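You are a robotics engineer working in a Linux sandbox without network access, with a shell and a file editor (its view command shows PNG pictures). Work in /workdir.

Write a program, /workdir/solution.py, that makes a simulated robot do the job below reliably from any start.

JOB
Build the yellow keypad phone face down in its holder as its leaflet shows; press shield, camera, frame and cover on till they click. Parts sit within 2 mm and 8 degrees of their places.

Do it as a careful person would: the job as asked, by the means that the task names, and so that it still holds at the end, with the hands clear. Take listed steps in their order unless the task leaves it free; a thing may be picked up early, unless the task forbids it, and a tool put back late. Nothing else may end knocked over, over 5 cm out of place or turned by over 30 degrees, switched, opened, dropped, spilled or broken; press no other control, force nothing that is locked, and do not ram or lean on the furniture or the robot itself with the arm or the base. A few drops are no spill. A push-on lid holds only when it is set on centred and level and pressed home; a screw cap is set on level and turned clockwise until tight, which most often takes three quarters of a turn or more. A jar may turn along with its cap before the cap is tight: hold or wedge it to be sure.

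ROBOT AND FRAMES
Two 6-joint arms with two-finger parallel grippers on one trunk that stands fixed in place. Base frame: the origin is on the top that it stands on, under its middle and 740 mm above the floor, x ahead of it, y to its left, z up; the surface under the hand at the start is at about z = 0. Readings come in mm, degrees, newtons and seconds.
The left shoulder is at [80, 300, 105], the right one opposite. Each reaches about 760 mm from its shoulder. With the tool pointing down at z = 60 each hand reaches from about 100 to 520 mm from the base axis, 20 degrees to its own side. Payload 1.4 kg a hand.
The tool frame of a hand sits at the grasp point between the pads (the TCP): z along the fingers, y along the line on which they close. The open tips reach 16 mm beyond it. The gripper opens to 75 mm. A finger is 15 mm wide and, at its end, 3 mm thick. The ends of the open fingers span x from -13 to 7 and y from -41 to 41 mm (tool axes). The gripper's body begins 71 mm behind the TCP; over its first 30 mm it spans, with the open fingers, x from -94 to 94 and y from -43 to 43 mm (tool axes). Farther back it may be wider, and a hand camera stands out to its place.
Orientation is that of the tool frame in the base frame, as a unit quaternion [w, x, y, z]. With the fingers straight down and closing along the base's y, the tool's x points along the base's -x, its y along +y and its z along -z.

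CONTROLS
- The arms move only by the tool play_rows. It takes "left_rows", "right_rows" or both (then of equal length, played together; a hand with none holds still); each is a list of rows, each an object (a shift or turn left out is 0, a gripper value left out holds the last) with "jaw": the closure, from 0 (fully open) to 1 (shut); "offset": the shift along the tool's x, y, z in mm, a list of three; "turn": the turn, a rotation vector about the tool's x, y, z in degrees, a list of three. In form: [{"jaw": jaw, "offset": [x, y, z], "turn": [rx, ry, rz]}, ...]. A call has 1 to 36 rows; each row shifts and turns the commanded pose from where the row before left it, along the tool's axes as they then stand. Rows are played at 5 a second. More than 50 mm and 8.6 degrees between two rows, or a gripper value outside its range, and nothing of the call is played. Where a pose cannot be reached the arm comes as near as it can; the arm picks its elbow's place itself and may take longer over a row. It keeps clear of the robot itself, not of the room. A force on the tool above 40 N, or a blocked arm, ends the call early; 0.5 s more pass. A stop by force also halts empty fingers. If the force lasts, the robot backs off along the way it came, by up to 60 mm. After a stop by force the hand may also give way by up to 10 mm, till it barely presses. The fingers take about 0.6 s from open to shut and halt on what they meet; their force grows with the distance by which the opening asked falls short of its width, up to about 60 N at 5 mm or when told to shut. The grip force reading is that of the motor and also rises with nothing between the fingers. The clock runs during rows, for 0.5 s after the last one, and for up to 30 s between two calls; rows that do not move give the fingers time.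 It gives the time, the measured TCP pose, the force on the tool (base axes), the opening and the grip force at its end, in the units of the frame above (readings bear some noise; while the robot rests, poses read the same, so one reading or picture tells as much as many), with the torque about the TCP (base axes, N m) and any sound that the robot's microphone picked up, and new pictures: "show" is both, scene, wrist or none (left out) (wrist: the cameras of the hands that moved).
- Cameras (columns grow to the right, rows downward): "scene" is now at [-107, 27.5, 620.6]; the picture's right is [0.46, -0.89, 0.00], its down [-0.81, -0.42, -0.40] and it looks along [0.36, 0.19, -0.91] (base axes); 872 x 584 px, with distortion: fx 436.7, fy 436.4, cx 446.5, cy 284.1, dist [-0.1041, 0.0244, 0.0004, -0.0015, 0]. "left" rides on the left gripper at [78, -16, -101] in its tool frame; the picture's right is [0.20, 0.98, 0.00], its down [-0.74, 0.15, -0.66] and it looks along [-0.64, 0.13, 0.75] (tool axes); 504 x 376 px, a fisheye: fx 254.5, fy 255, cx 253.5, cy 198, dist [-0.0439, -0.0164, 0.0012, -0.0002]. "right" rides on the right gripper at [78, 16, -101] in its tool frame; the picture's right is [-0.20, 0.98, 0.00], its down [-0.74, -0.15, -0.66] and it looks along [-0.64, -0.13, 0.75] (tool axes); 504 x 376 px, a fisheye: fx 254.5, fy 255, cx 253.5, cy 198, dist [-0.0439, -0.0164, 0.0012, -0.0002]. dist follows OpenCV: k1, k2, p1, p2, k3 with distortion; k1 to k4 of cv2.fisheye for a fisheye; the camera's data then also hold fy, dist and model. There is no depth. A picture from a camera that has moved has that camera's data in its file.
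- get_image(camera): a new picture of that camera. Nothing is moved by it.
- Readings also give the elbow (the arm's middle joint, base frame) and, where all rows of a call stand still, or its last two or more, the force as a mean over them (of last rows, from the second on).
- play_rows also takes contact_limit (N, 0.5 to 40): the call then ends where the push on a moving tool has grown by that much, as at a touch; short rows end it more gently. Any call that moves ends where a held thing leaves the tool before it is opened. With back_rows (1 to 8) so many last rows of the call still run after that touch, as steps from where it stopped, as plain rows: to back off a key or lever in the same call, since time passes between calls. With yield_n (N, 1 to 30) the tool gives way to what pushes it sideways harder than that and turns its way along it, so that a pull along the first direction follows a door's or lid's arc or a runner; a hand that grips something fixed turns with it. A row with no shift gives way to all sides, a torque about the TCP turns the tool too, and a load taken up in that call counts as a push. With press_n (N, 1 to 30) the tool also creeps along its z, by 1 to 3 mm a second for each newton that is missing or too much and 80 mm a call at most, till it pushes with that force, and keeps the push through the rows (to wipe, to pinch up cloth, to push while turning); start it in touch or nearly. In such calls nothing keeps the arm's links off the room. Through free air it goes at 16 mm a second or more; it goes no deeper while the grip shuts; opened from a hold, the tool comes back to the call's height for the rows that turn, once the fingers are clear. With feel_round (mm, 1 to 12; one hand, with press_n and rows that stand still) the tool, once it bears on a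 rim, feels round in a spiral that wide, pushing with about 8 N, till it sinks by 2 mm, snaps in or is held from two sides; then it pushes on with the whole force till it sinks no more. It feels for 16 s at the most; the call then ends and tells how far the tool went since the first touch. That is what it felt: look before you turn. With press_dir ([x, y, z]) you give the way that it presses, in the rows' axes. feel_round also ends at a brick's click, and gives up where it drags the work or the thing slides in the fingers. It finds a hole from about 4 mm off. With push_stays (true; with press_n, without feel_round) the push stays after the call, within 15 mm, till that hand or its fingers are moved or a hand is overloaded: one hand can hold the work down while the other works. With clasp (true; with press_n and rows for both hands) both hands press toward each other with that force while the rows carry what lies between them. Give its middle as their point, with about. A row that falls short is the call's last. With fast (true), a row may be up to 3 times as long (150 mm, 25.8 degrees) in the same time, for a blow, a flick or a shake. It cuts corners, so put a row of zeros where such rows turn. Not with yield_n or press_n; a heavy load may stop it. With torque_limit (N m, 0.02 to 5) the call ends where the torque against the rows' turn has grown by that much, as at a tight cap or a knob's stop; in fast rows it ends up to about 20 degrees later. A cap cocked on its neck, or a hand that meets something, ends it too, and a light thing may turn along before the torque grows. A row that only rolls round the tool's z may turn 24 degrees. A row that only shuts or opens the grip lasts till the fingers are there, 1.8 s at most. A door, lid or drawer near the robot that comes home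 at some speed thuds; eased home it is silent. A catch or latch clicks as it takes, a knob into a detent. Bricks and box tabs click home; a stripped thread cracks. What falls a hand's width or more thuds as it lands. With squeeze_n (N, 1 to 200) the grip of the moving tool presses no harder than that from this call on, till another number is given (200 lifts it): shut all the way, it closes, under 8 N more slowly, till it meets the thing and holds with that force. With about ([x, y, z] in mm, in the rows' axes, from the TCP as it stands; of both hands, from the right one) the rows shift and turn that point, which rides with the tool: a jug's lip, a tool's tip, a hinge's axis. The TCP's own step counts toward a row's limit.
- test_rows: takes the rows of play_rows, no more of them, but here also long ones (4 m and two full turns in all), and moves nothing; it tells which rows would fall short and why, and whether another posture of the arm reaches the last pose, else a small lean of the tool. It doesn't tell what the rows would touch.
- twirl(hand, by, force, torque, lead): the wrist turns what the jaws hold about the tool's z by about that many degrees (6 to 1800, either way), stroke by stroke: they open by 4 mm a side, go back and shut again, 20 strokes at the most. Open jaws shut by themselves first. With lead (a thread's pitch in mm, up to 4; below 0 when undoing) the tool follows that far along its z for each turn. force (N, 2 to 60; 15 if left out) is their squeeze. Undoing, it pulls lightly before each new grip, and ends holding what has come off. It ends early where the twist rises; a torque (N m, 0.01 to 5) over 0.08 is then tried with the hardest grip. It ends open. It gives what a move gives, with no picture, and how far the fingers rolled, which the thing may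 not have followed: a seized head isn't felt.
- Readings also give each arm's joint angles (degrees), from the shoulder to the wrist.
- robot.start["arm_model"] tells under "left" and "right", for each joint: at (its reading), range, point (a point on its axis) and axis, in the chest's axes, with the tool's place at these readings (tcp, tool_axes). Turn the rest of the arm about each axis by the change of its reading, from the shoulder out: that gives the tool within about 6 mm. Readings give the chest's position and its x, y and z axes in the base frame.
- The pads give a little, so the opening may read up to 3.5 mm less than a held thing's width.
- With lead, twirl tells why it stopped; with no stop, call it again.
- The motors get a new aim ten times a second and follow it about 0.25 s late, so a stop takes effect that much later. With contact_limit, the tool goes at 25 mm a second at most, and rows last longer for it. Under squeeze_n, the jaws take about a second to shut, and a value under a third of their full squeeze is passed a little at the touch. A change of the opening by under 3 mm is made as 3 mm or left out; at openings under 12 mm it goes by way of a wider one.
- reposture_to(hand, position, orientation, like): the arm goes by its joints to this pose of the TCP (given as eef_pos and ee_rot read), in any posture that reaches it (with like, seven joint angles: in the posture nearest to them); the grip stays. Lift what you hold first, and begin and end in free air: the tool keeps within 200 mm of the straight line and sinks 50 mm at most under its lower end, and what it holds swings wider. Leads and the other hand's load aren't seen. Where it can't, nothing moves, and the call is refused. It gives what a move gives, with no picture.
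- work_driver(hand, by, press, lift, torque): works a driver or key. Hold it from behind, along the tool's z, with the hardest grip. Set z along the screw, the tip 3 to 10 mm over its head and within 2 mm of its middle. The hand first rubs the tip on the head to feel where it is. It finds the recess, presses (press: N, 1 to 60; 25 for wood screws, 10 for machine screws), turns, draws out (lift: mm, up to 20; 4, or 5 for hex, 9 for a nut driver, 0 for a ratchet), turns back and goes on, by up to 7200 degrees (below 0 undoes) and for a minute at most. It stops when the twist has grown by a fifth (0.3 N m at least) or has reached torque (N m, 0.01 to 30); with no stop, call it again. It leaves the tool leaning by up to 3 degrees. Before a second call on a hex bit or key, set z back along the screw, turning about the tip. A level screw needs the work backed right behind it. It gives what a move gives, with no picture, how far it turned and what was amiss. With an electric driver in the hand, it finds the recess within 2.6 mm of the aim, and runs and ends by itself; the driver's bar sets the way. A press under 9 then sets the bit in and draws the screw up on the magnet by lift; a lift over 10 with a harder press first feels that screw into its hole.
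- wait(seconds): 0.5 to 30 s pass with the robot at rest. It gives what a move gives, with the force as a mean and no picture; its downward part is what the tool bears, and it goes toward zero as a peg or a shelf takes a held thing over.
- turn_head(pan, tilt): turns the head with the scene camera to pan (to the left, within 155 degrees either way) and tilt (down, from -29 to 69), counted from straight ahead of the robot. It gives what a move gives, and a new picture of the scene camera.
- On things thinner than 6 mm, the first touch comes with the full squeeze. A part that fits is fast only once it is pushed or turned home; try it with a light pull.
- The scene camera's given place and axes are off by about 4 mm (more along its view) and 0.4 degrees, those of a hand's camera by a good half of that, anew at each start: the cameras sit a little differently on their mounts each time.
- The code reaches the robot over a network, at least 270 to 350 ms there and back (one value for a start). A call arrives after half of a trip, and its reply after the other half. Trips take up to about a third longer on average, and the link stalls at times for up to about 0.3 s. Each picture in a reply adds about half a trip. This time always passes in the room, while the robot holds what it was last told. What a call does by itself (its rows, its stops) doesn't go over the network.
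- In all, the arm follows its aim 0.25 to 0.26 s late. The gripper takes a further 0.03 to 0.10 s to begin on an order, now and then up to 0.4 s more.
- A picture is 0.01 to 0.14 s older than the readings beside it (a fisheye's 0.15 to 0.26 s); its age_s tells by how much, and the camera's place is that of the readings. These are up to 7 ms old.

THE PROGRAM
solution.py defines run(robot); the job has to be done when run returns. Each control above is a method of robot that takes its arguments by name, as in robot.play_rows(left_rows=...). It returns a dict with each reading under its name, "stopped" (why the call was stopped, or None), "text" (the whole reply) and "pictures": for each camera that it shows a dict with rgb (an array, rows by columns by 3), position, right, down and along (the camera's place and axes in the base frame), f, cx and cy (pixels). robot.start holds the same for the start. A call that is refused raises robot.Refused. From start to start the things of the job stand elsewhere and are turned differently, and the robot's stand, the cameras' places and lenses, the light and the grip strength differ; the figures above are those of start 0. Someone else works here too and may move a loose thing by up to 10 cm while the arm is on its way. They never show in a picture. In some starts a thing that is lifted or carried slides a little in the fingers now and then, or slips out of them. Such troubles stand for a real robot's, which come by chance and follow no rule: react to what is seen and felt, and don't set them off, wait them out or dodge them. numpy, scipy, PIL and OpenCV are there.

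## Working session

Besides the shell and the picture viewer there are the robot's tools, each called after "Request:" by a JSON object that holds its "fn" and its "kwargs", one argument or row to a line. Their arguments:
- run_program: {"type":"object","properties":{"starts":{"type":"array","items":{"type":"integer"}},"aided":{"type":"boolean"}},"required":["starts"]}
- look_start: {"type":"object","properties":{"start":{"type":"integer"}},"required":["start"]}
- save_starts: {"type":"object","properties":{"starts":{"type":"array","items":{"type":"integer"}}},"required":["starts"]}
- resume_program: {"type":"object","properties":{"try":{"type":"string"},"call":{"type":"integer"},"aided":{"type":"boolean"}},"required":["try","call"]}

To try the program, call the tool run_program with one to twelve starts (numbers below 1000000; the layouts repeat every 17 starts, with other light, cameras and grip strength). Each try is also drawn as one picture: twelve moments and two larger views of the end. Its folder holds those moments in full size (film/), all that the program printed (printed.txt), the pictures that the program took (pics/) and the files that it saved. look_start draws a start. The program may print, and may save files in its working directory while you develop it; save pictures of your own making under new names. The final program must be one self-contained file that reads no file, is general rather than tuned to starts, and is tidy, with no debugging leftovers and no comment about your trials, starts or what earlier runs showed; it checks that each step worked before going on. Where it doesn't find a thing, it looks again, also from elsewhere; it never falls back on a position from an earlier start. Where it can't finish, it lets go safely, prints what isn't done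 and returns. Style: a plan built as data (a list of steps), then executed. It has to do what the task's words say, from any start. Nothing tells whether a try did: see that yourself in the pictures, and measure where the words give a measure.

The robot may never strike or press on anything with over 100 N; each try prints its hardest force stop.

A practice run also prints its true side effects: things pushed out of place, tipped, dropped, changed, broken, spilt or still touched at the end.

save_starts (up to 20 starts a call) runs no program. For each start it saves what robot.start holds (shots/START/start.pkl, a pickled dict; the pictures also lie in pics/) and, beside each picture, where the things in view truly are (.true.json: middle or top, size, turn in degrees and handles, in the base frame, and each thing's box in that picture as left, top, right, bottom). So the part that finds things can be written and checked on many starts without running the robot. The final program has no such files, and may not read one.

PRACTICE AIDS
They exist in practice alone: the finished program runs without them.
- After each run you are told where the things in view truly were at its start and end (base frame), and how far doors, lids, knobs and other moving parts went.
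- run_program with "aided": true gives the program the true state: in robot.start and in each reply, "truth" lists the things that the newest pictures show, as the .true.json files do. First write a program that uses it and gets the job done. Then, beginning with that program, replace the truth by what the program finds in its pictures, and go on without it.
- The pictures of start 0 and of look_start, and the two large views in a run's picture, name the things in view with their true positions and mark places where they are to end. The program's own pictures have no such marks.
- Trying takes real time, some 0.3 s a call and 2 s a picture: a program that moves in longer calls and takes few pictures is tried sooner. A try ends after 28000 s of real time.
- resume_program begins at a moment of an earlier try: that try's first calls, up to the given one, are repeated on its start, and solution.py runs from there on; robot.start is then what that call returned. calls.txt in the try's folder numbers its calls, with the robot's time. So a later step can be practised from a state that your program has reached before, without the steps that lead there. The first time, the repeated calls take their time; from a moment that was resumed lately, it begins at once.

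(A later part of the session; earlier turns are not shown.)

```bash
cd /workdir/dev; cat src/c_vision.py src/e_things.py
```

```text
# ---------------------------------------------------------------- pictures

OPPONENT = np.array([[0.22, 0.22, 0.22], [0.7, -0.7, 0.0], [0.35, 0.35, -0.7]], np.float32)
FINE = 3        # a model is painted this much finer than it is compared
SOFT = 1.1      # the lens's blur in pixels
CREASE = 0.18    # how much light is lost for each mm that a spot lies under its surroundings
HALO = 4.0      # how far those surroundings reach
RIDGE = 3.0     # how firmly the sides keep their usual brightness
TRUST = 0.1     # neighbouring cells are far from independent witnesses


class Picture:
    """One picture with its lens; `hidden` marks the pixels that show nothing of the table."""

    def __init__(self, data, camera):
        self.camera = camera
        self.rgb = np.asarray(data["rgb"], np.float32)
        self.read = pose(data["position"], upright([data["right"], data["down"], data["along"]]))
        self.focal = np.array([data["f"], data.get("fy", data["f"])])
        self.centre = np.array([data["cx"], data["cy"]])
        self.dist = np.array(data["dist"], float)
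        self.fisheye = data["model"] == "fisheye"
        self.hidden = np.zeros(self.rgb.shape[:2], np.uint8)
        if self.fisheye:
            rows, columns = np.indices(self.hidden.shape)
            self.hidden[np.hypot(columns - self.centre[0], rows - self.centre[1]) > 0.93 * self.focal[0]] = 1

    def project(self, points):
        """Pixels of points given in the camera's frame."""
        k = self.dist
        if self.fisheye:
            radius = np.hypot(points[..., 0], points[..., 1]) + 1e-9
            angle = np.minimum(np.arctan2(radius, points[..., 2]), 1.4)
            a2 = angle * angle
            bent = angle * (1 + a2 * (k[0] + a2 * (k[1] + a2 * (k[2] + a2 * k[3]))))
            return points[..., :2] * (bent / radius)[..., None] * self.focal + self.centre
        depth = np.maximum(points[..., 2], 1.0)
        x, y = np.clip(points[..., 0] / depth, -1.6, 1.6), np.clip(points[..., 1] / depth, -1.6, 1.6)
        r2 = x * x + y * y
        bent = 1 + r2 * (k[0] + r2 * (k[1] + r2 * k[4]))
        return np.stack([x * bent + 2 * k[2] * x * y + k[3] * (r2 + 2 * x * x),
                         y * bent + k[2] * (r2 + 2 * y * y) + 2 * k[3] * x * y], -1) * self.focal + self.centre

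    def outline(self, points):
        """The pixels covered by the convex hull of points given in the camera's frame."""
        hull = cv2.convexHull((points[:, :2] / np.maximum(points[:, 2:], 1.0)).astype(np.float32))[:, 0]
        edge = np.concatenate([np.linspace(a, b, 8, endpoint=False) for a, b in zip(hull, np.roll(hull, -1, 0))])
        pixels = self.project(np.c_[edge, np.ones(len(edge))])
        return cv2.fillPoly(np.zeros_like(self.hidden), [np.round(pixels * 16).astype(np.int32)], 1, shift=4)


@dataclass
class Painting:
    """A model on a sheet; all values are weighted by the share of the cell that it covers."""
    colours: np.ndarray
    cover: np.ndarray
    sides: np.ndarray       # upright faces that look along x and along y
    heights: np.ndarray


class Sheet:
    """A rectangle of a level plane in some thing's frame, on which picture and model are compared."""

    def __init__(self, low, high, level, cell):
        self.cell, self.level = cell, level
        self.size = (np.ceil((np.subtract(high[:2], low[:2])) / cell / 4) * 4).astype(int)
        self.origin = (np.add(high[:2], low[:2]) - (self.size - 1) * cell) / 2

    def points(self, stride, rim=0):
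        """The middles of blocks of cells."""
        x, y = ((np.arange(-rim, n // stride + rim) * stride + (stride - 1) / 2) * self.cell + o
                for n, o in zip(self.size, self.origin))
        return np.stack(np.broadcast_arrays(x[None, :], y[:, None], self.level), -1)

    def sample(self, picture, thing, hidden=None):
        """The picture laid on the sheet and where it is valid; `thing` is in the camera's frame."""
        pixels = picture.project(carry(thing, self.points(4, rim=1))).astype(np.float32)
        pixels = np.ascontiguousarray(cv2.resize(pixels, None, fx=4, fy=4)[4:-4, 4:-4])
        hidden = picture.hidden if hidden is None else picture.hidden | hidden
        image = cv2.remap(picture.rgb, pixels, None, cv2.INTER_LINEAR, borderMode=cv2.BORDER_REPLICATE)
        valid = cv2.remap(1 - hidden, pixels, None, cv2.INTER_NEAREST)
        return image, valid.astype(np.float32)

    def paint(self, shape, eye, place=None):
        """The shape as seen from the eye."""
        place = np.eye(4) if place is None else place
        points = carry(place, shape.points)
        spots = eye[:2] + (points[:, :2] - eye[:2]) * ((eye[2] - self.level) / np.maximum(eye[2] - points[:, 2:], 5))
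        spots = np.round((((spots - self.origin) / self.cell + 0.5) * FINE - 0.5) * 16).astype(np.int32)
        facing = np.einsum("ij,ij->i", shape.normals, carry(inv(place), eye) - shape.points[shape.ends[:-1]]) > 0
        facing &= (np.maximum.reduceat(spots, shape.ends[:-1]) > 0).all(1)
        facing &= (np.minimum.reduceat(spots, shape.ends[:-1]) < self.size * FINE * 16).all(1)
        layers = []
        for inks in shape.inks:
            canvas = np.zeros((self.size[1] * FINE, self.size[0] * FINE, len(inks[0])), np.uint8)
            for face in np.flatnonzero(facing):
                cv2.fillPoly(canvas, [spots[shape.ends[face]:shape.ends[face + 1]]], inks[face], shift=4)
            layers.append(cv2.resize(canvas, tuple(self.size), interpolation=cv2.INTER_AREA).astype(np.float32))
        cover = layers[0][..., 3] / 255
        return Painting(layers[0][..., :3], cover, layers[1][..., :2] / 255, layers[1][..., 2] / 6 - float(inv(place)[2, 3]) * cover)


def blur(image, sigma):
    return cv2.GaussianBlur(image, (0, 0), sigma, borderType=cv2.BORDER_REPLICATE)


def spread(image, weight, sigma):
    """Local weighted mean of an image."""
    return blur(image * weight[..., None], sigma) / (blur(weight, sigma) + 1e-4)[..., None]


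def contrast(image, valid, floor=2.5):
    """Edges of brightness and colour, each scaled to the contrast around it."""
    colours = image @ OPPONENT.T
    band = spread(colours, valid, 0.8) - spread(colours, valid, 3.0)
    energy = blur((band * band).sum(-1) * valid, 3.5) / (blur(valid, 3.5) + 1e-4)
    return band * (valid / np.sqrt(energy + floor * floor))[..., None]


def grain(image, valid, floor=1.5):
    """The way the edges run, whatever their sign: a vector at twice their angle, 1 long where they are clear."""
    gy, gx = np.gradient(spread(image @ OPPONENT.T, valid, 0.6), axis=(0, 1))
    xx, yy, xy = (gx * gx).sum(-1), (gy * gy).sum(-1), (gx * gy).sum(-1)
    return np.dstack([xx - yy, 2 * xy]) * (~grow(valid < 0.5, 1) / (xx + yy + floor * floor))[..., None]


def outline_grain(cover):
    """The grain of a painting's outline, weighted by its sharpness, and the way that it faces in quarter turns."""
    gy, gx = np.gradient(blur(cover, 0.7))
    return np.dstack([gx * gx - gy * gy, 2 * gx * gy]), np.round(np.arctan2(gy, gx) / np.pi * 2) % 4


def agreement(one, other):
    """Local correlation of two contrast images."""
    return blur((one * other).sum(-1), 3.0) / np.sqrt(
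        blur((one * one).sum(-1), 3.0) * blur((other * other).sum(-1), 3.0) + 1e-2)


def grow(mask, cells):
    kernel = cv2.getStructuringElement(cv2.MORPH_ELLIPSE, (2 * cells + 1, 2 * cells + 1))
    return cv2.dilate(mask.astype(np.uint8), kernel).astype(bool)


def lit(colours, inside, image):
    """Colours in the light that the picture shows round each cell."""
    shown, painted = (cv2.blur(layer * inside[..., None], (31, 31)) for layer in (image, colours))
    gain = (shown + 0.05 * shown.mean((0, 1)) + 1e-3) / (painted + 0.05 * painted.mean((0, 1)) + 1e-3)
    mean = gain.mean(-1, keepdims=True)
    return colours * np.clip(gain, mean / 1.15, mean * 1.15)


def dress(front, back, image, valid, cell, soft):
    """The painted thing in the picture's light before what is behind it, and what is behind it alone."""
    through = 1 - front.cover
    outside = ~grow(front.cover + (back.cover if back else 0) > 0.01, 3) * valid
    mean = (image * outside[..., None]).sum((0, 1)) / (outside.sum() + 1e-3)
    bare = spread(image - mean, outside, 4.0) + mean
    heights = front.heights + (back.heights * through if back else 0)
    shade = np.exp(-CREASE * np.clip(blur(heights, HALO / cell) - heights, 0, 1.5))[..., None]
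    if back:
        clear = (back.cover > 0.99) * ~grow(front.cover > 0.01, 1) * valid
        bare = lit(back.colours * shade, clear, image) + bare * (1 - back.cover[..., None])
    colours = lit(front.colours * shade, (front.cover > 0.99) * valid, image)
    model = blur(np.minimum(colours + bare * through[..., None], 255), soft)
    shares = np.dstack([front.cover - front.sides.sum(-1), front.sides]) / (front.cover[..., None] + 1e-3)
    brightness = colours.mean(-1, keepdims=True)
    basis = (blur(brightness * shares, soft) * valid[..., None]).reshape(-1, 3)
    ridge = RIDGE * float(brightness.max() + 1) ** 2 * np.eye(3)
    gains = np.linalg.solve(basis.T @ basis + ridge, basis.T @ (image - model).mean(-1).ravel())
    colours *= 1 + (shares @ gains.astype(np.float32))[..., None]
    return blur(np.minimum(colours + bare * through[..., None], 255), soft), blur(np.minimum(bare, 255), soft)


def likeness(front, image, valid, soft):
    """How surely an image shows this very painting, by its inner pattern and its outline; 1 at best."""
    whole = (front.cover > 0.99).astype(np.float32)
    inside, painted = whole * valid * (blur(front.cover, soft) >= 0.8), spread(front.colours, whole, soft)
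    seen, drawn = ((spread(colours, inside, 0.6) - spread(colours, inside, 3.0)) * inside[..., None]
                   for colours in (image @ OPPONENT.T, painted @ OPPONENT.T))
    light = (image.sum(-1) * inside).sum() / ((painted.sum(-1) * inside).sum() + 1e-3)
    shared, power = (seen * drawn).sum(), (drawn * drawn).sum()
    pattern = shared / np.sqrt((seen * seen).sum() * power + 1e-3) * np.clip(2 * shared / (power * light + 1e-3), 0, 1)
    outline, facing = outline_grain(front.cover)
    support, weight = (grain(image, valid) * outline).sum(-1), np.linalg.norm(outline, axis=-1) * ~grow(valid < 0.5, 1)
    sides = [support[facing == way].sum() / weight[facing == way].sum() for way in range(4)
             if weight[facing == way].sum() > 0.04 * weight.sum()]
    return float(2 * pattern + support.sum() / (weight.sum() + 1e-6) + min(sides, default=0)) / 4


@dataclass
class Fit:
    place: np.ndarray        # the thing's pose in the camera's frame
    information: np.ndarray  # what the picture told about that pose
    match: float = 0.0       # 1 where picture and model agree fully
    seen: float = 0.0        # the share of the thing's edges that is in view
    likeness: float = 0.0    # how surely it is this thing and no other
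    surprise: float = 0.0    # how far it lies from the guess, in standard deviations
    taken: bool = False      # whether the map has accepted it


def fit(picture, shape, guess, doubt, cell, start=None, hidden=None, window=None, backdrop=None, rounds=9):
    """Aligns a shape with the picture.

    `guess` is its pose in the camera's frame and `doubt` the covariance of that guess in its own frame.
    `backdrop` is the shape and pose of what it lies on.
    """
    low, high = (shape.low, shape.high) if window is None else window
    margin = 10 * cell + 0.8 * max(shape.high[2] - shape.level, min(shape.level - shape.low[2], 8))
    sheet = Sheet(np.subtract(low, margin), np.add(high, margin), shape.level, cell)
    blocks = sheet.points(4).reshape(-1, 3)
    thing, firm = guess if start is None else start, np.linalg.inv(doubt)
    soft = max(0.5, SOFT * np.linalg.norm(carry(thing, blocks.mean(0))) / picture.focal[0] / cell)
    for index in range(rounds):
        eye = inv(thing)[:3, 3]
        if index % 3 == 0:
            front = sheet.paint(shape, eye)
        back = backdrop and sheet.paint(backdrop[0], eye, inv(thing) @ backdrop[1])
        image, valid = sheet.sample(picture, thing, hidden)
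        if back:
            ceiling = shape.high[2] + 2 + np.abs((inv(backdrop[1]) @ thing)[2, :2]) @ shape.high[:2]
            valid *= ~grow(back.heights > ceiling, 1)
        model, bare = dress(front, back, image, valid, cell, soft)
        seen, drawn, use = contrast(image, valid), contrast(model, valid), grow(front.cover > 0.01, 3) * ~grow(valid < 0.5, 1)
        weight = use * (0.03 + np.clip(agreement(seen, drawn), 0, 1) ** 2)
        gy, gx = np.gradient(drawn, axis=(0, 1))
        error = drawn - seen
        sums = np.stack([(a * b).sum(-1) * weight for a, b in
                         ((gx, gx), (gx, gy), (gy, gy), (gx, error), (gy, error))], -1).astype(np.float32)
        sums = sums.reshape(sheet.size[1] // 4, 4, sheet.size[0] // 4, 4, 5).sum((1, 3)).reshape(-1, 5)
        keep = sums[:, 0] + sums[:, 2] > 1e-4
        sums, spots = sums[keep], blocks[keep]
        motion = np.zeros((len(spots), 3, 6))
        motion[:, :, :3] = np.eye(3)
        motion[:, :, 3:] = np.cross(np.eye(3)[None], spots[:, None]).transpose(0, 2, 1) * np.pi / 180
        slant = (spots - eye)[:, :2] / (spots - eye)[:, 2:]
        flow = (motion[:, :2] - slant[..., None] * motion[:, 2:]) / cell
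        information = np.einsum("nia,nij,njb->ab", flow, sums[:, [[0, 1], [1, 2]]], flow, optimize=True) * TRUST
        pull = np.einsum("nia,ni->a", flow, sums[:, 3:]) * TRUST
        step = np.linalg.solve(information + firm, 1.3 * pull - firm @ step_of(inv(guess) @ thing))
        thing = thing @ nudge(step)
        if index >= 3 and np.abs(flow @ step).max(initial=0) < 0.06:
            break
    if backdrop:
        bare = contrast(bare, valid)
        seen, drawn = seen - bare, drawn - bare
    power = (drawn * drawn).sum(-1) * use
    match = (agreement(seen, drawn) * power).sum() / (power.sum() + 1e-3)
    edges = np.abs(np.gradient(front.colours, axis=(0, 1))).sum((0, 3)).clip(0, 60)
    share = (valid * edges).sum() / (edges.sum() + 1e-3)
    return Fit(thing, information, float(match), float(share), likeness(front, image, valid, soft) * min(1.0, share / 0.6))


def search(picture, shape, guess, reach, yaws, cell, hidden=None, count=1, lean=np.eye(4)):
    """Slides and turns a shape, leaning as given, in the plane of a guess; the best (score, pose) pairs, best first."""
    radius = np.hypot(*np.maximum(-shape.low, shape.high)[:2]) + 6 * cell
    field = Sheet(np.full(2, -reach - radius), np.full(2, reach + radius), shape.level, cell)
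    image, valid = field.sample(picture, guess, hidden)
    if not valid.any():
        return []
    seen, edges = contrast(image, valid), grain(image, valid)
    energy = (seen * seen).sum(-1) + 0.35
    eye = inv(guess)[:3, 3]
    soft = max(0.4, SOFT * np.linalg.norm(eye) / picture.focal[0] / cell)
    found = []
    for yaw in yaws:
        posture = flat(0, 0, 0, yaw) @ lean
        extent = np.minimum(np.abs(carry(posture, shape.points)).max(0) + 5 * cell, radius)
        patch = Sheet(-extent, extent, shape.level, cell)
        front = patch.paint(shape, eye, posture)
        inside, outline = (front.cover > 0.99).astype(np.float32), outline_grain(front.cover)[0]
        drawn = contrast(spread(front.colours, inside, soft), inside)
        power = (drawn * drawn).sum(-1) + 1e-6
        level = np.maximum(cv2.matchTemplate(energy, power / power.sum(), cv2.TM_CCORR), 0.35)
        scores = 0.55 * cv2.matchTemplate(seen, drawn / power.sum(), cv2.TM_CCORR) / np.sqrt(level)
        scores += 0.45 * cv2.matchTemplate(edges, outline / (np.linalg.norm(outline, axis=-1).sum() + 1e-6), cv2.TM_CCORR)
        rows, columns = np.indices(scores.shape)
        x, y = columns * cell + field.origin[0] - patch.origin[0], rows * cell + field.origin[1] - patch.origin[1]
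        scores[np.maximum(np.abs(x), np.abs(y)) > reach] = -1
        for _ in range(count):
            best = np.unravel_index(scores.argmax(), scores.shape)
            found.append((float(scores[best]), guess @ pose((x[best], y[best], 0)) @ posture))
            scores[np.hypot(x - x[best], y - y[best]) < radius / 2] = -1
    distinct = []
    for score, thing in sorted(found, key=lambda pair: -pair[0]):
        if all(np.linalg.norm(thing[:3, 3] - other[:3, 3]) > radius / 2 for _, other in distinct):
            distinct.append((score, thing))
    return distinct[:count]
# ---------------------------------------------------------------- the things of the job
# Each thing's frame has its origin under its middle, x across the phone and y toward the phone's top.
# A colour is red, green and blue of the top and, if given, how bright the sides are beside it.


def shell_look():
    base, yellow, floor, ridge = (172, 135, 35, 0.85), (202, 160, 42, 0.73), 1.8, 3.8
    inner = box(0, 0, 53.5, 131.3, 0, floor, base, 6.4)
    look = ring(inner, box(0, -31.8, 41.2, 43.1, 0, floor, base, 0.01))
    look += ring(box(0, 0, 55.9, 134, 0.5, 4.4, yellow, 7.5), inner) + box(0, -64.6, 16.3, 1.3, floor, 5.1, yellow)
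    look += box(0, 21.8, 35.7, 44.5, floor, floor, (24, 23, 19)) + box(0, 55.9, 9.3, 1.8, floor, floor, (113, 77, 9))
    for side in (-1, 1):
        for y in (57.3, -60.3):
            look += disc(18.1 * side, y, 4.4, floor, 5.8, yellow)
            if side * y > 0:
                look += disc(18.1 * side, y, 2.8, 6, 8.6, (157, 137, 82))
        for y in (36.2, -42.0):
            look += box(25.5 * side, y, 0.9, 9.9, floor, 5.9, yellow)
    for y, width, length, leg in ((55.8, 16, 8, 2.5), (21.1, 42, 52, 6.0), (-31.8, 45, 47, 6.1)):
        look += guides(0, y, width + 1.3, length + 1.1, leg, leg, 0.7, floor, ridge, yellow)
    return look


def board_look():
    gold, black, top, leg = (215, 190, 85), (17, 28, 19), 1.5, 2.5
    look = box(0, 0, 48.0, 125, 0.6, top, (55, 108, 66, 0.8)) + box(7.0, 33.2, 11.8, 9.6, top, 2.5, (44, 50, 40))
    for x, y, width, length in ((-16.0, 53.0, 8, 8), (0, 53.1, 9, 9), (-16.1, 33.1, 7, 15), (1.9, -52.0, 22, 15), (7.0, 33.1, 26, 18)):
        look += guides(x, y, width + 0.8, length + 0.9, leg, leg, 1.1, top, 2.9, black) + box(x, y, 4.2, 4.3, top, top, gold)
    look += guides(0, -9.9, 26.4, 15.9, 4.3, 3.9, 1.4, top, 2.8, (169, 198, 156))
    for x in (-7.1, 0):
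        for row in (-1, 0, 1):
            look += box(x, -9.9 + 3.0 * row, 2.2, 1.6, top, top, gold)
    for x, y in ((18.0, 56.8), (-18.1, -60.3)):
        look += disc(x, y, 4.3, top, top, gold) + disc(x, y, 3.5, top, top, (121, 126, 87))
    return look


def frame_look():
    grey, deck, rim, top = (74, 76, 74, 0.8), (61, 63, 59, 0.55), 4.9, 9.1
    look = ring(box(0, 0, 56.4, 134, 0.7, rim, grey, 7.9), box(0, -8.9, 50.0, 60.4, 0, rim, grey, 0.01))
    look += box(0, 18.0, 50, 7.8, 4, 5.3, deck) + box(0, -35.2, 50, 7.3, 4, 5.2, deck)
    for edge, way in ((21.4, 1), (-38.3, -1)):
        (outline, *rest), = box(0, 0, 51.7, 129.7, rim, top, grey, 5.6)
        cut = outline[:, 1] * way < 0
        outline[cut] = np.c_[np.sign(outline[cut, 0]) * outline[:, 0].max(), np.full(cut.sum(), edge)]
        look.append((outline, *rest))
    look += guides(0, -8.7, 38.9, 57.5, 7.7, 8.3, 1.1, 5, 7.8, deck)
    for column in (-1, 0, 1):
        look += box(9.6 + 3.5 * column, 21.2, 1.6, 1.0, 5.6, 8.6, (224, 198, 84))
    for column in range(-2, 3):
        look += box(1.9 + 4.0 * column, -51.7, 0.6, 10.1, top, top, (31, 33, 31))
    return look + disc(-16.2, 53.9, 6.3, top, top, (220, 220, 175)) + disc(0, 53.9, 7.9, top, top, (69, 69, 65))


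def cover_look():
    top = 7.3
    look = box(0, 0, 56.0, 134, 0.6, top, (203, 160, 41, 0.78), 8.0)
    for column in range(-2, 3):
        look += box(2.0 + 4.0 * column, -51.8, 0.4, 9.9, top, top, (24, 18, 8))
    return look + disc(-16.1, 53.6, 6.1, top, top, (210, 208, 175)) + disc(0, 53.6, 7.8, top, top, (22, 22, 19))


def keypad_look():
    rubber, dark, top = (211, 208, 198, 0.5), (30, 30, 26), 5.8
    look = box(0, 0, 45.1, 46.9, 2.2, top, rubber) + disc(0, 15.8, 11.7, top, top, dark) + disc(0, 15.7, 6.3, top, top, rubber)
    for column, row in itertools.product((-1, 0, 1), range(4)):
        look += disc(12.6 * column, 5.7 - 7.5 * row, 3.9, top, top, dark)
    return look


def display_look():
    top = 4.1
    return (box(0, 0, 41.9, 51.9, 1.8, top, (159, 157, 152, 0.6))
            + box(0, -17.5, 21.8, 17.4, top, top, (195, 105, 35)) + box(0, -10.9, 15.9, 3.5, top, top, (150, 108, 36)))


def shield_look():
    top = 4.5
    look = box(0, 0, 25.8, 17.7, 3.7, top, (162, 162, 158, 1.2))
    for column, row in itertools.product(range(-2, 3), range(-1, 2)):
        look += disc(4.0 * column, 4.0 * row, 1.0, top, top, (19, 16, 8))
    return look


def battery_look():
    ink, top = (172, 207, 166), 5.5
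    look = box(0, 0, 37.7, 55.8, 1.2, top, (60, 128, 76, 0.55)) + box(0, 25.8, 38, 4.7, top, top, (26, 26, 21))
    for column in (-1, 0, 1):
        look += box(9.5 + 3.6 * column, 27.0, 2.5, 3.5, top, top, (205, 180, 78))
    return look + box(0, 2.2, 16.4, 2.7, top, top, ink) + box(0, -1.8, 29.3, 2.7, top, top, ink)


def sim_look():
    outline, top = np.array([(25, 15), (-25, 15), (-25, -15), (19.3, -15), (25, -9.4)]) / 2, 1.4
    return [(outline, 0, top, (200, 196, 180, 0.83))] + box(-7.7, 0, 7.2, 12.6, top, top, (92, 51, 103))


def earpiece_look():
    top = 4.2
    return box(0, 0, 15.8, 7.7, 0.8, top, (70, 94, 148, 0.7)) + box(0, 0, 9.0, 5.4, top, top + 0.4, (195, 195, 184))


def camera_look():
    top = 4.3
    return box(0, 0, 8.7, 8.8, 0.5, top, (44, 41, 36, 0.9)) + disc(0, 0, 4.5, top, top + 0.3, (44, 50, 76))


def motor_look():
    top = 5.25
    return box(0, 0, 6.4, 14.5, 0.9, top, (150, 60, 46, 0.75)) + box(0, 0, 4.1, 8.7, top, top + 0.4, (185, 181, 167))


def lamp_look():
    top = 4.4
    return box(0, 0, 7.8, 7.8, 0.5, top, (179, 175, 155, 0.8)) + disc(0, 0, 5.1, top, top + 0.3, (189, 166, 60, 1))


def speaker_look():
    top, ring_top = 4.5, 5.4
    return (box(0, 0, 21.3, 14.4, 1.0, top, (50, 46, 40, 0.8)) + disc(0, 0, 12.4, top, ring_top, (176, 145, 68))
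            + disc(0, 0, 6.9, ring_top, ring_top, (77, 72, 58)))


def holder_look():
    steel, bright = (184, 186, 186, 0.26), (193, 193, 193, 0.46)
    outline = 0, 0, 68.1, 146.3
    look = box(*outline, 0, 22, (47, 61, 76, 1)) + box(*outline, 22, 22, steel) + box(0, 71.3, 17.2, 4.7, 22, 22, (130, 48, 42))
    look += guides(0, 0, 59.3, 136.7, 21.2, 20.9, 2.6, 22, 26.2, bright)
    for side in (-1, 1):
        look += box(0, 85.2 * side, 23.2, 21.2, 0, 3.6, steel) + disc(0, 86.1 * side, 8.3, 2, 5.8, bright)
    return look


def housing_rack_look():
    look = box(0, 0, 340, 159.5, 0.3, 6, (172, 153, 120, 0.62))
    for side in (-1, 1):
        look += box(0, 44.0 * side, 330.4, 5.9, 6, 13, (195, 175, 138, 0.6))
    return look


def small_rack_look():
    look = box(0, 0, 135.5, 270, 1.0, 6, (172, 153, 120, 0.59))
    for part in PARTS.values():
        if part.rack == SMALL:
            look += box(*part.slot, part.size[0] * 4 / 5, part.size[1] * 4 / 5, 6, RACK_TOP, (154, 138, 109, 0.6))
    return look


def standing_look(look):
    """The look of a part that stands on a side along its x, with its top facing -y."""
    top = max(high for _, _, high, _ in look)
    prisms = []
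    for outline, low, high, colour in look:
        width, height = np.ptp(outline, axis=0) * (1 if len(outline) == 4 else 0.9)
        middle = np.ptp(look[0][0][:, 1]) / 2
        prisms += box(0, (top - low - high) / 2, width, high - low, middle - height / 2, middle + height / 2, (*colour[:3], 0.9))
    return prisms[::-1]


@dataclass
class Part:
    size: tuple             # width, length and height of what the fingers take hold of
    look: list
    tips: tuple             # least and greatest height of the finger ends over its underside when it is held
    grips: str = "x"        # the axes along which the fingers may close to put it in its seat, best first
    rack: str = None        # the rack that has a slot for it
    slot: tuple = None
    host: str = None        # what it goes into
    seat: tuple = None
    depth: float = 1.6      # how far the guides of the seat stand up round it
    play: float = 0.5       # how far it can shift in its seat
    room: float = 75.0      # the most that the fingers may open round it in its seat
    proud: float = 0.0      # how high it sits until it has clicked
    same: int = 360         # the least turn after which it is the same again
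    squeeze: float = 20.0
    spots: tuple = ()       # where to press it home


RACK_TOP = 13.0
BIG, SMALL = "housing rack", "small rack"
PARTS = {
    "shell": Part((56, 134, 4.8), shell_look(), (0.5, 2.8), "x", BIG, (129.2, 0.3), "holder", (0, 0, 22), 2.5, play=1.0),
    "earpiece": Part((16, 8, 3.7), earpiece_look(), (0.8, 2.2), "x", SMALL, (42.1, -111.8), "shell", (0, 55.9, 1.6), room=23, same=180),
    "keypad": Part((45, 47, 5.3), keypad_look(), (1.8, 3.6), "y", SMALL, (-35.2, -90.1), "shell", (0, -31.9, 0.2), room=56),
    "display": Part((42, 52, 3.6), display_look(), (0.0, 1.9), "x", SMALL, (-35.2, -7.9), "shell", (0, 21.1, 1.6), room=45.5),
    "board": Part((48, 125, 1.3), board_look(), (-1.5, -0.2), "x", BIG, (43, 0.3), "shell", (0, -0.1, 6.15), 2.5),
    "camera": Part((9, 9, 3.6), camera_look(), (0.8, 2.1), "x", SMALL, (42.1, -36.8), "board", (0, 53.2, 1.1), room=15, proud=1.1, same=90,
                   spots=((0, 0, 3.9),)),
    "shield": Part((26, 18, 3.6), shield_look(), (0.0, 1.8), "yx", SMALL, (42.1, -76), "board", (7, 33.2, 1.2), proud=1.2, same=180,
                   spots=((0, 0, 3.6),)),
    "motor": Part((7, 15, 4.2), motor_look(), (0.8, 2.4), "xy", SMALL, (42.1, 38.5), "board", (-16, 33.1, 1.1), same=180),
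    "lamp": Part((8, 8, 3.5), lamp_look(), (0.6, 1.9), "x", SMALL, (42.1, 0.3), "board", (-16, 53.2, 1.1), room=15, same=90),
    "sim": Part((25, 15, 0.8), sim_look(), (-2.0, -0.6), "yx", SMALL, (42.1, 116.6), "board", (0, -10, 1.1), squeeze=12),
    "speaker": Part((22, 15, 4), speaker_look(), (0.3, 2.2), "yx", SMALL, (42.1, 78.6), "board", (2, -52, 1.1), same=180),
    "frame": Part((56, 134, 5), frame_look(), (0.5, 2.8), "x", BIG, (-43.4, 0.2), "shell", (0, -0.1, 4.3), 2.0, proud=1.0,
                  spots=((0, 26, 8.9), (0, -44, 8.9))),
    "battery": Part((38, 56, 4.9), battery_look(), (0.3, 2.8), "x", SMALL, (-35.2, 78.6), "frame", (0, -9, 4.9), 3.3),
    "cover": Part((56, 134, 7), cover_look(), (1.0, 4.0), "x", BIG, (-129.4, 0.2), "frame", (0, 0, 5.0), 3.0, proud=1.2,
                  spots=((0, 0, 7), (0, 40, 7), (0, -40, 7))),
}
ON_SIDE = {name: name + " on its side" for name in ("earpiece", "camera", "lamp")}
for plain, standing in ON_SIDE.items():
    width, length, height = PARTS[plain].size
    PARTS[standing] = Part((width, height, length), standing_look(PARTS[plain].look), (length / 2 - 1.5, length / 2 + 0.5))
LOOKS = {name: part.look for name, part in PARTS.items()}
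LOOKS.update({"holder": holder_look(), BIG: housing_rack_look(), SMALL: small_rack_look()})
FIXTURES = ("holder", BIG, SMALL)

# A finger's cross-sections: height over its end, near and far edge, inner and outer face.
FINGER_SECTIONS = np.array([(1.8, -6.4, 4.6, 0, 2.6), (4.8, -6.3, 7.5, 0, 3.35), (9.8, -6.2, 12.2, 0.1, 4.3),
                            (17.8, -6.2, 19.6, 0.3, 5.6), (29.8, -6.4, 30, 0.9, 7.8), (43.8, -6.4, 41.5, 1.7, 13.7),
                            (57.8, -6, 52, 2.7, 21), (73.8, -6, 52, 2.7, 27)])
PALM = np.array([(x, y, z) for x in (10, 45) for y in (-52, 52) for z in (70, 125)], float)


def finger_section(height, width, side):
    """The corners of one finger's cross-section, in the hand's frame."""
    near, far, inner, outer = (np.interp(height, FINGER_SECTIONS[:, 0], column) for column in FINGER_SECTIONS.T[1:])
    corners = np.array([(near, inner), (far, inner), (far, outer), (near, outer)]) + (0, width / 2)
    return (corners * (1, side))[::side]


def fingers_look(width):
    return [(finger_section(height + 0.5, width, side), height, height + 1, (42, 42, 43, 1))
            for side in (-1, 1) for height in FINGER_SECTIONS[0, 0] + np.arange(50)]
```

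```bash
cd /workdir/dev; cat src/d_chain.py src/f_map.py src/g_hand.py
```

```text
# ---------------------------------------------------------------- kinematics

# The hand's frame lies between the finger ends: z up the fingers, y along their closing, x away from the camera.
HAND = pose((0, 0, 17.8), np.diag([-1.0, 1.0, -1.0]))


def hand_pose(tips, yaw, pitch=0.0):
    """The hand with its finger ends at a point, turned by yaw and pointing away from the camera by pitch."""
    return pose(tips, turn("z", yaw) @ turn("y", -pitch))


class Chain:
    """Forward and inverse kinematics of one arm."""

    def __init__(self, start, side):
        model = start["arm_model"][side]
        chest = pose(start["chest position"], upright(start["chest axes"]))
        self.joints = [index for index, axis in enumerate(model["axis"]) if any(axis)]
        self.rest = np.array(model["at"])[self.joints]
        self.limits = np.array(model["range"])[self.joints]
        self.points = carry(chest, np.array(model["point"])[self.joints])
        axes = np.array(model["axis"])[self.joints] @ chest[:3, :3].T
        self.axes = axes / np.linalg.norm(axes, axis=1, keepdims=True)
        self.home = chest @ pose(model["tcp"], upright(model["tool_axes"])) @ HAND

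    def forward(self, angles):
        """The hand's pose, and each joint's axis and a point on it."""
        link, axes, points = np.eye(4), [], []
        for axis, point, angle in zip(self.axes, self.points, angles - self.rest):
            axes.append(link[:3, :3] @ axis)
            points.append(carry(link, point))
            spin = turn(axis, angle)
            link = link @ pose(point - spin @ point, spin)
        return link @ self.home, np.array(axes), np.array(points)

    def hand(self, angles):
        return self.forward(angles)[0]

    def jacobian(self, angles, frame=np.eye(4)):
        """The small step, in its own axes, that a frame fixed to the hand takes for a degree of each joint."""
        hand, axes, points = self.forward(angles)
        place = hand @ frame
        shifts = np.cross(axes, place[:3, 3] - points) * np.pi / 180
        return np.vstack([(shifts @ place[:3, :3]).T, (axes @ place[:3, :3]).T])

    def solve(self, goal, angles=None):
        """Joint angles for a pose of the hand whatever their limits, or None."""
        if angles is None:
            bearing = np.degrees(np.arctan2(*(goal[:2, 3] - self.points[0, :2])[::-1]))
            swing = (bearing - yaw_of(self.home)) * self.axes[0, 2]
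            roll = wrap(yaw_of(goal) - bearing) * self.axes[-1, 2]
            angles = self.rest + (swing, 0, 20, -20, 0, roll)
        weights = np.array([1, 1, 1, 3, 3, 3])
        for _ in range(25):
            error = step_of(inv(self.hand(angles)) @ goal) * weights
            if np.abs(error).max() < 0.02:
                return angles
            slope = self.jacobian(angles) * weights[:, None]
            change = np.linalg.solve(slope.T @ slope + 0.02 * np.eye(6), slope.T @ error)
            angles = angles + change * min(1, 25 / np.abs(change).max())
        return None

    def room(self, angles):
        """Degrees left to the nearest end of a joint."""
        return -99.0 if angles is None else np.minimum(angles - self.limits[:, 0], self.limits[:, 1] - angles).min()
# ---------------------------------------------------------------- the map


def doubt_of(*sigmas):
    return np.diag(np.array(sigmas, float) ** 2)


class Map:
    """Where everything is: a tree of frames and the errors of the arms' readings, under one Kalman filter.

    A frame's error is a small step in its own axes. The frame None is the robot's base.
    """

    def __init__(self):
        self.state, self.cov = np.zeros(0), np.zeros((0, 0))
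        self.slots, self.parents, self.places, self.arms = {}, {}, {}, {}

    def reserve(self, name, doubt):
        """Gives a name its slot in the state, with errors that depend on nothing else."""
        if name not in self.slots:
            self.slots[name] = slice(len(self.state), len(self.state) + len(doubt))
            self.state, self.cov = np.pad(self.state, (0, len(doubt))), np.pad(self.cov, (0, len(doubt)))
        slot = self.slots[name]
        self.cov[slot], self.cov[:, slot] = 0, 0
        self.cov[slot, slot] = doubt
        return slot

    def put(self, name, parent, place, doubt):
        self.reserve(name, doubt)
        self.parents[name], self.places[name] = parent, place

    def forget(self, name):
        del self.parents[name], self.places[name]

    def children(self, name):
        return [child for child, parent in self.parents.items() if parent == name]

    def locate(self, name):
        """A frame's pose, and how its error depends on the state."""
        slope = np.zeros((6, len(self.state)))
        if name is None:
            return np.eye(4), slope
        if name in self.arms:
            place, slope[:, self.slots[name]] = self.arms[name].true_pose()
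            return place, slope
        outer, slope = self.locate(self.parents[name])
        slope = adjoint(inv(self.places[name])) @ slope
        slope[:, self.slots[name]] += np.eye(6)
        return outer @ self.places[name], slope

    def between(self, outer, name):
        (origin, outer_slope), (place, slope) = self.locate(outer), self.locate(name)
        place = inv(origin) @ place
        return place, slope - adjoint(inv(place)) @ outer_slope

    def pose(self, name, outer=None):
        return self.between(outer, name)[0]

    def hand_to(self, name, parent):
        """From now on the frame rides with another parent."""
        place, slope = self.between(parent, name)
        change = np.eye(len(self.state))
        change[self.slots[name]] = slope
        self.cov = change @ self.cov @ change.T
        self.parents[name], self.places[name] = parent, place

    def loosen(self, name, doubt):
        self.cov[self.slots[name], self.slots[name]] += doubt

    def fade(self, indices, share, doubt):
        """Some errors are partly drawn anew."""
        self.state[indices] *= share
        self.cov[indices] *= share
        self.cov[:, indices] *= share
        self.cov[indices, indices] += (1 - share * share) * doubt

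    def learn(self, slope, doubt, step, information):
        """Takes in a finding: something with this slope and doubt was corrected by `step` on that information."""
        gain = self.cov @ slope.T @ np.linalg.inv(doubt)
        self.cov = self.cov - gain @ (doubt - np.linalg.inv(np.linalg.inv(doubt) + information)) @ gain.T
        self.cov = (self.cov + self.cov.T) / 2
        self.state += gain @ step
        for name in self.places:
            self.places[name] = self.places[name] @ nudge(self.state[self.slots[name]])
            self.state[self.slots[name]] = 0

    def measure(self, outer, name, place, sigmas):
        """Takes in that a frame has this pose in another, within so much on each axis."""
        guess, slope = self.between(outer, name)
        doubt = slope @ self.cov @ slope.T + 1e-6 * np.eye(6)
        information = np.linalg.inv(doubt_of(*sigmas))
        step = np.linalg.solve(np.linalg.inv(doubt) + information, information @ step_of(inv(guess) @ place))
        self.learn(slope, doubt, step, information)
# ---------------------------------------------------------------- the hands

DRAG = np.array([0.37, 0.09, 0.48, 0.42, 0.48, 0.46])   # friction: how far each joint trails its command
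REACH_DRAG = 0.0021                                     # and the shoulder farther, for each mm that the hand reaches out
SAG = np.array([0, 0.08, 0.13, 0, 0, 0])                # how far each joint hangs under its command
STIFFNESS = np.radians([80, 80, 80, 20, 20, 20])        # N m for a degree
# Errors of an arm's readings: joint offsets, joint gains per 100 degrees, the foot's pose, and what those leave over.
OFFSET, GAIN, FOOT, LOOSE = slice(0, 6), slice(6, 12), slice(12, 18), slice(18, 24)
LOOSE_DOUBT = np.array([0.5, 0.5, 0.45, 0.15, 0.15, 0.12]) ** 2
ARM_DOUBT = np.diag(np.r_[np.array([0.4, 0.4, 0.5, 2.2, 1.8, 2.2] + [0.5] * 6 + [15, 15, 15, 0.2, 0.3, 0.2]) ** 2, LOOSE_DOUBT])
OPEN = 75.0
WRIST = (44, 0, 258)        # in the hand's frame
SHOULDER, ROLL, FINE_JOINTS = np.eye(6)[1], np.eye(6)[5], [1, 3, 4, 5]


class Trouble(Exception):
    """Something did not go as it should, and may be tried again."""


class Gone(Trouble):
    """A part is not where the map has it."""


class Missed(Trouble):
    """A grasp did not take."""


class Stuck(Exception):
    """A step cannot be done."""


class Hand:
    """One arm with its gripper and camera. Goals are true poses, as far as the map knows them."""

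    def __init__(self, robot, world, side):
        self.robot, self.world, self.side, self.camera = robot, world, side, side + " camera"
        self.chain = Chain(robot.start, side)
        self.angles, self.extra_drag = self.chain.rest, np.zeros(6)
        self.foot, self.holding, self.clicks = self.chain.points[0, :2], None, 0
        self.anchor(self.angles - SAG)
        self.slot = world.reserve(side, ARM_DOUBT)
        world.arms[side] = self
        world.state[self.slot][[OFFSET.start + 1, FOOT.start + 4]] = 0.7, -0.9
        world.measure(None, side, self.chain.home, (1.5, 1.5, 2.5, 50, 50, 50))
        mount = inv(self.chain.home) @ Picture(robot.start["pictures"][side], self.camera).read
        world.put(self.camera, side, mount, doubt_of(1.6, 1.6, 2.2, 0.2, 0.2, 0.2))
        world.put(side + " fingers", side, np.eye(4), np.zeros((6, 6)))
        self.note(robot.start)

    def true_pose(self, angles=None):
        """The hand's pose at these readings, and how it depends on the arm's errors."""
        angles = self.angles if angles is None else angles
        errors, travel = self.world.state[self.slot], (angles - self.chain.rest) / 100
        angles = angles + errors[OFFSET] + errors[GAIN] * travel
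        foot = pose(self.chain.points[0])
        place = foot @ nudge(errors[FOOT]) @ inv(foot) @ self.chain.hand(angles) @ nudge(errors[LOOSE])
        slope = self.chain.jacobian(angles)
        return place, np.hstack([slope, slope * travel, adjoint(inv(place) @ foot), np.eye(6)])

    @property
    def place(self):
        return self.true_pose()[0]

    def readings_for(self, goal):
        """The joint readings at which the hand truly has this pose, or None."""
        angles = self.chain.solve(goal)
        for _ in range(3):
            if angles is not None:
                angles = self.chain.solve(goal @ inv(self.true_pose(angles)[0]) @ self.chain.hand(angles), angles)
        return angles

    def reaches(self, goal):
        return self.chain.room(self.readings_for(goal)) > 2.5

    def permits(self, goal):
        """Whether the robot lets the hand come down to this pose without meeting itself."""
        angles = self.readings_for(goal)
        rows = copy.copy(self).rows([self.over(angles, max(0.0, 110 - goal[2, 3])), angles], pace=4)
        return "every row is in reach" in self.robot.test_rows(**{self.side + "_rows": rows})["text"]

    def bearing(self, point):
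        return np.degrees(np.arctan2(point[1] - self.foot[1], point[0] - self.foot[0]))

    def distance(self, point):
        return np.linalg.norm(point[:2] - self.foot)

    def note(self, reply):
        """Takes in the readings; the position, which is given more finely, refines the angles."""
        angles = np.array(reply[self.side + "_joint angles"])[self.chain.joints]
        miss = carry(HAND @ inv(self.chain.hand(angles)), reply[self.side + "_eef_pos"])
        angles = angles + np.linalg.pinv(self.chain.jacobian(angles, inv(HAND))[:3]) @ miss
        share = 0.7 * np.exp(-np.linalg.norm(angles - self.angles) / 60) if (angles != self.angles).any() else 1.0
        self.world.fade(np.arange(len(self.world.state))[self.slot][LOOSE], share, LOOSE_DOUBT)
        self.reply, self.angles, self.width = reply, angles, reply[self.side + "_width"]
        self.clicks += "snap" in reply.get("text", "")

    def anchor(self, aim):
        """Takes the robot's command to stand at these joint angles."""
        self.aim, self.command = aim, self.chain.hand(aim) @ inv(HAND)

    def drag(self, angles):
        return DRAG + SHOULDER * REACH_DRAG * self.distance(carry(self.chain.hand(angles), (0, 0, 130))) + self.extra_drag

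    def stretch(self, place):
        """What it costs that the arm is nearly straight with the hand in this pose: it then moves less finely."""
        wrist = carry(place, WRIST)
        span = np.hypot(self.distance(wrist) - 20, wrist[2] - self.chain.points[1, 2])
        return np.interp(span, (428, 445, 465, 483, 497, 516), (0, 3, 13, 32, 70, 200))

    def rows(self, aims, pace):
        """Rows that take the command through these joint angles, with the height changing evenly."""
        rows = []
        for aim in aims:
            start, end = self.chain.hand(self.aim), self.chain.hand(aim)
            way = [self.chain.hand(self.aim + share * (aim - self.aim)) for share in np.linspace(0, 1, 5)]
            legs = 4 * np.array([step_of(inv(one) @ other) for one, other in zip(way, way[1:])])
            count = int(max(np.linalg.norm(legs[:, :3], axis=1).max() / 38, np.linalg.norm(legs[:, 3:], axis=1).max() / 7,
                            np.abs(aim - self.aim).max() / 9) / pace) + 1
            for share in np.arange(1, count + 1) / count:
                there = self.chain.hand(self.aim + share * (aim - self.aim))
                there[2, 3] = start[2, 3] + share * (end[2, 3] - start[2, 3])
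                step = step_of(inv(self.command) @ there @ inv(HAND))
                offset, spin = step[:3].round(1), step[3:].round(2)
                rows.append({"offset": offset.tolist(), "turn": spin.tolist()})
                self.command = self.command @ nudge(np.r_[offset, spin])
            self.aim = aim
        return rows

    def take_up(self, unplayed):
        """Works out where the command stands after a call that fell short."""
        if self.reply["stopped"]:
            return self.anchor(self.angles)
        for row in reversed(unplayed):
            self.command = self.command @ inv(nudge(np.r_[row["offset"], row["turn"]]))
        aim = self.chain.solve(self.command @ HAND, self.angles)
        self.aim = self.angles if aim is None else aim

    def play(self, aims, pace=1.0, opening=None, look=False, **options):
        rows = self.rows(aims, pace)
        if opening is not None:
            rows[0]["jaw"] = float(np.clip(1 - opening / OPEN, 0, 1))
        for first in range(0, len(rows), 36):
            show = {"show": "wrist"} if look and first + 36 >= len(rows) else {}
            self.note(self.robot.play_rows(**{self.side + "_rows": rows[first:first + 36]}, **show, **options))
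            if self.reply["stopped"] or "out of reach" in self.reply["text"]:
                self.take_up(rows[first + 36:])
                raise Trouble(f"the {self.side} arm stopped short: {self.reply['stopped'] or 'out of reach'}")

    def drive(self, angles, by_way_of=(), **options):
        """Takes the joints to these readings: each is led by its friction's lag, then left at ease."""
        way = angles - (by_way_of[-1] if len(by_way_of) else self.angles)
        far, moving = np.abs(way) > 1.0, np.abs(way) > 0.03
        edge = angles - SAG + np.sign(way) * self.drag(angles) * moving
        lead_in = [edge - way * min(0.5, 2.0 / np.abs(way).max())] if np.abs(way).max() > 2.5 else []
        self.play([stop - SAG for stop in by_way_of] + lead_in + [edge] * 3 + [angles - SAG], **options)
        miss = (self.angles - angles) * (np.abs(way) > 2.5 if len(by_way_of) else moving)
        near_miss = np.clip(miss, -0.5, 0.5)
        self.anchor(self.aim + np.where(far, 0.5 * np.clip(miss, -3, 3), 0.4 * near_miss))
        self.extra_drag = np.where(far, 0.7 * self.extra_drag, np.clip(self.extra_drag - 0.25 * near_miss * np.sign(way), -0.15, 0.2))

    def slopes(self, angles=None):
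        """The hand's pose, and how its x, y, z and yaw in the base frame change with each joint."""
        place, slope = self.true_pose(angles)
        return place, np.vstack([place[:3, :3] @ slope[:3, OFFSET], place[2, :3] @ slope[3:, OFFSET]])

    def shoulder(self, rise, angles=None):
        """The change of the readings by which the shoulder alone raises the hand by so much."""
        return SHOULDER * rise / self.slopes(angles)[1][2, 1]

    def over(self, angles, rise):
        """The readings at which the hand stands higher by so much: straight up, or else by the shoulder alone."""
        straight = self.readings_for(raised(self.true_pose(angles)[0], rise))
        return straight if self.chain.room(straight) > 2.5 else angles + self.shoulder(rise, angles)

    def stance(self, goal):
        angles = self.readings_for(goal)
        if self.chain.room(angles) < 1.0:
            raise Trouble(f"the {self.side} hand cannot get there")
        return angles

    def rise(self, height, **options):
        self.drive(self.angles + self.shoulder(height), **options)

    def sink(self, depth, **options):
        """Lowers the hand gently by so much, to bear with about 3 N on what it meets there."""
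        self.play([self.angles - SAG + self.shoulder(-depth) + SHOULDER * (self.drag(self.angles) + 0.5)] * 4, pace=0.16, **options)

    def trim(self, goal, within, yaw_within, heights=(-np.inf, np.inf)):
        """Nudges shoulder and wrist toward the goal, unless the hand is near enough. Tells whether it was.

        While the hand is within `heights` of the goal, only the place counts where the shoulder would set it down.
        """
        angles = self.angles.copy()
        for _ in range(3):
            place, slope = self.slopes(angles)
            error = np.r_[goal[:3, 3] - place[:3, 3], rotvec(goal[:3, :3] @ place[:3, :3].T)[2]]
            angles[FINE_JOINTS] += np.linalg.solve(slope[:, FINE_JOINTS], error)
        change = angles - self.angles
        shifts = np.linalg.norm(slope[:2], axis=0) * np.abs(change)
        level = heights[0] <= self.place[2, 3] - goal[2, 3] <= heights[1]
        wanted = np.array([False, not level, False, shifts[3] > within, shifts[4] > within, abs(change[5]) > yaw_within])
        if wanted.any():
            self.drive(self.angles + change * wanted, look=True)
        return not wanted.any()

    def ease(self):
        """The command that takes the strain off the hand and leaves it where it is."""
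        return self.angles - SAG + SHOULDER * 0.3

    def leaning(self, force):
        """The command with which the hand, where it stands, pushes with this force."""
        torques = self.slopes()[1][:3].T @ force * 180 / np.pi / 1000
        return self.angles - SAG + torques / STIFFNESS + SHOULDER * self.drag(self.angles)

    def grip(self, opening, squeeze=200, look=False):
        """Opens or shuts the fingers and waits for them."""
        rows = [{"jaw": float(np.clip(1 - opening / OPEN, 0, 1))}, {}]
        for _ in range(3):
            self.note(self.robot.play_rows(**{self.side + "_rows": rows}, squeeze_n=squeeze, **{"show": "wrist"} if look else {}))
            if abs(self.width - opening) < 3 or self.reply[self.side + "_grasp_force"] > min(squeeze, 20) / 2:
                break

    def picture(self):
        """The picture of the last reply, or else a new one, with the gripper marked as hidden."""
        reply = self.reply if self.side in (self.reply.get("pictures") or {}) else self.robot.get_image(camera=self.side)
        picture = Picture(reply["pictures"][self.side], self.camera)
        hand = self.world.pose(self.side, self.camera)
        picture.hidden |= picture.outline(carry(hand, PALM))
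        picture.fingers = np.zeros_like(picture.hidden)
        for side in (-1, 1):
            sections = [np.c_[finger_section(z, self.width, side), np.full(4, z)] for z in FINGER_SECTIONS[:, 0]]
            for pair in zip(sections, sections[1:]):
                picture.fingers |= picture.outline(carry(hand, np.vstack(pair)))
        return picture
```

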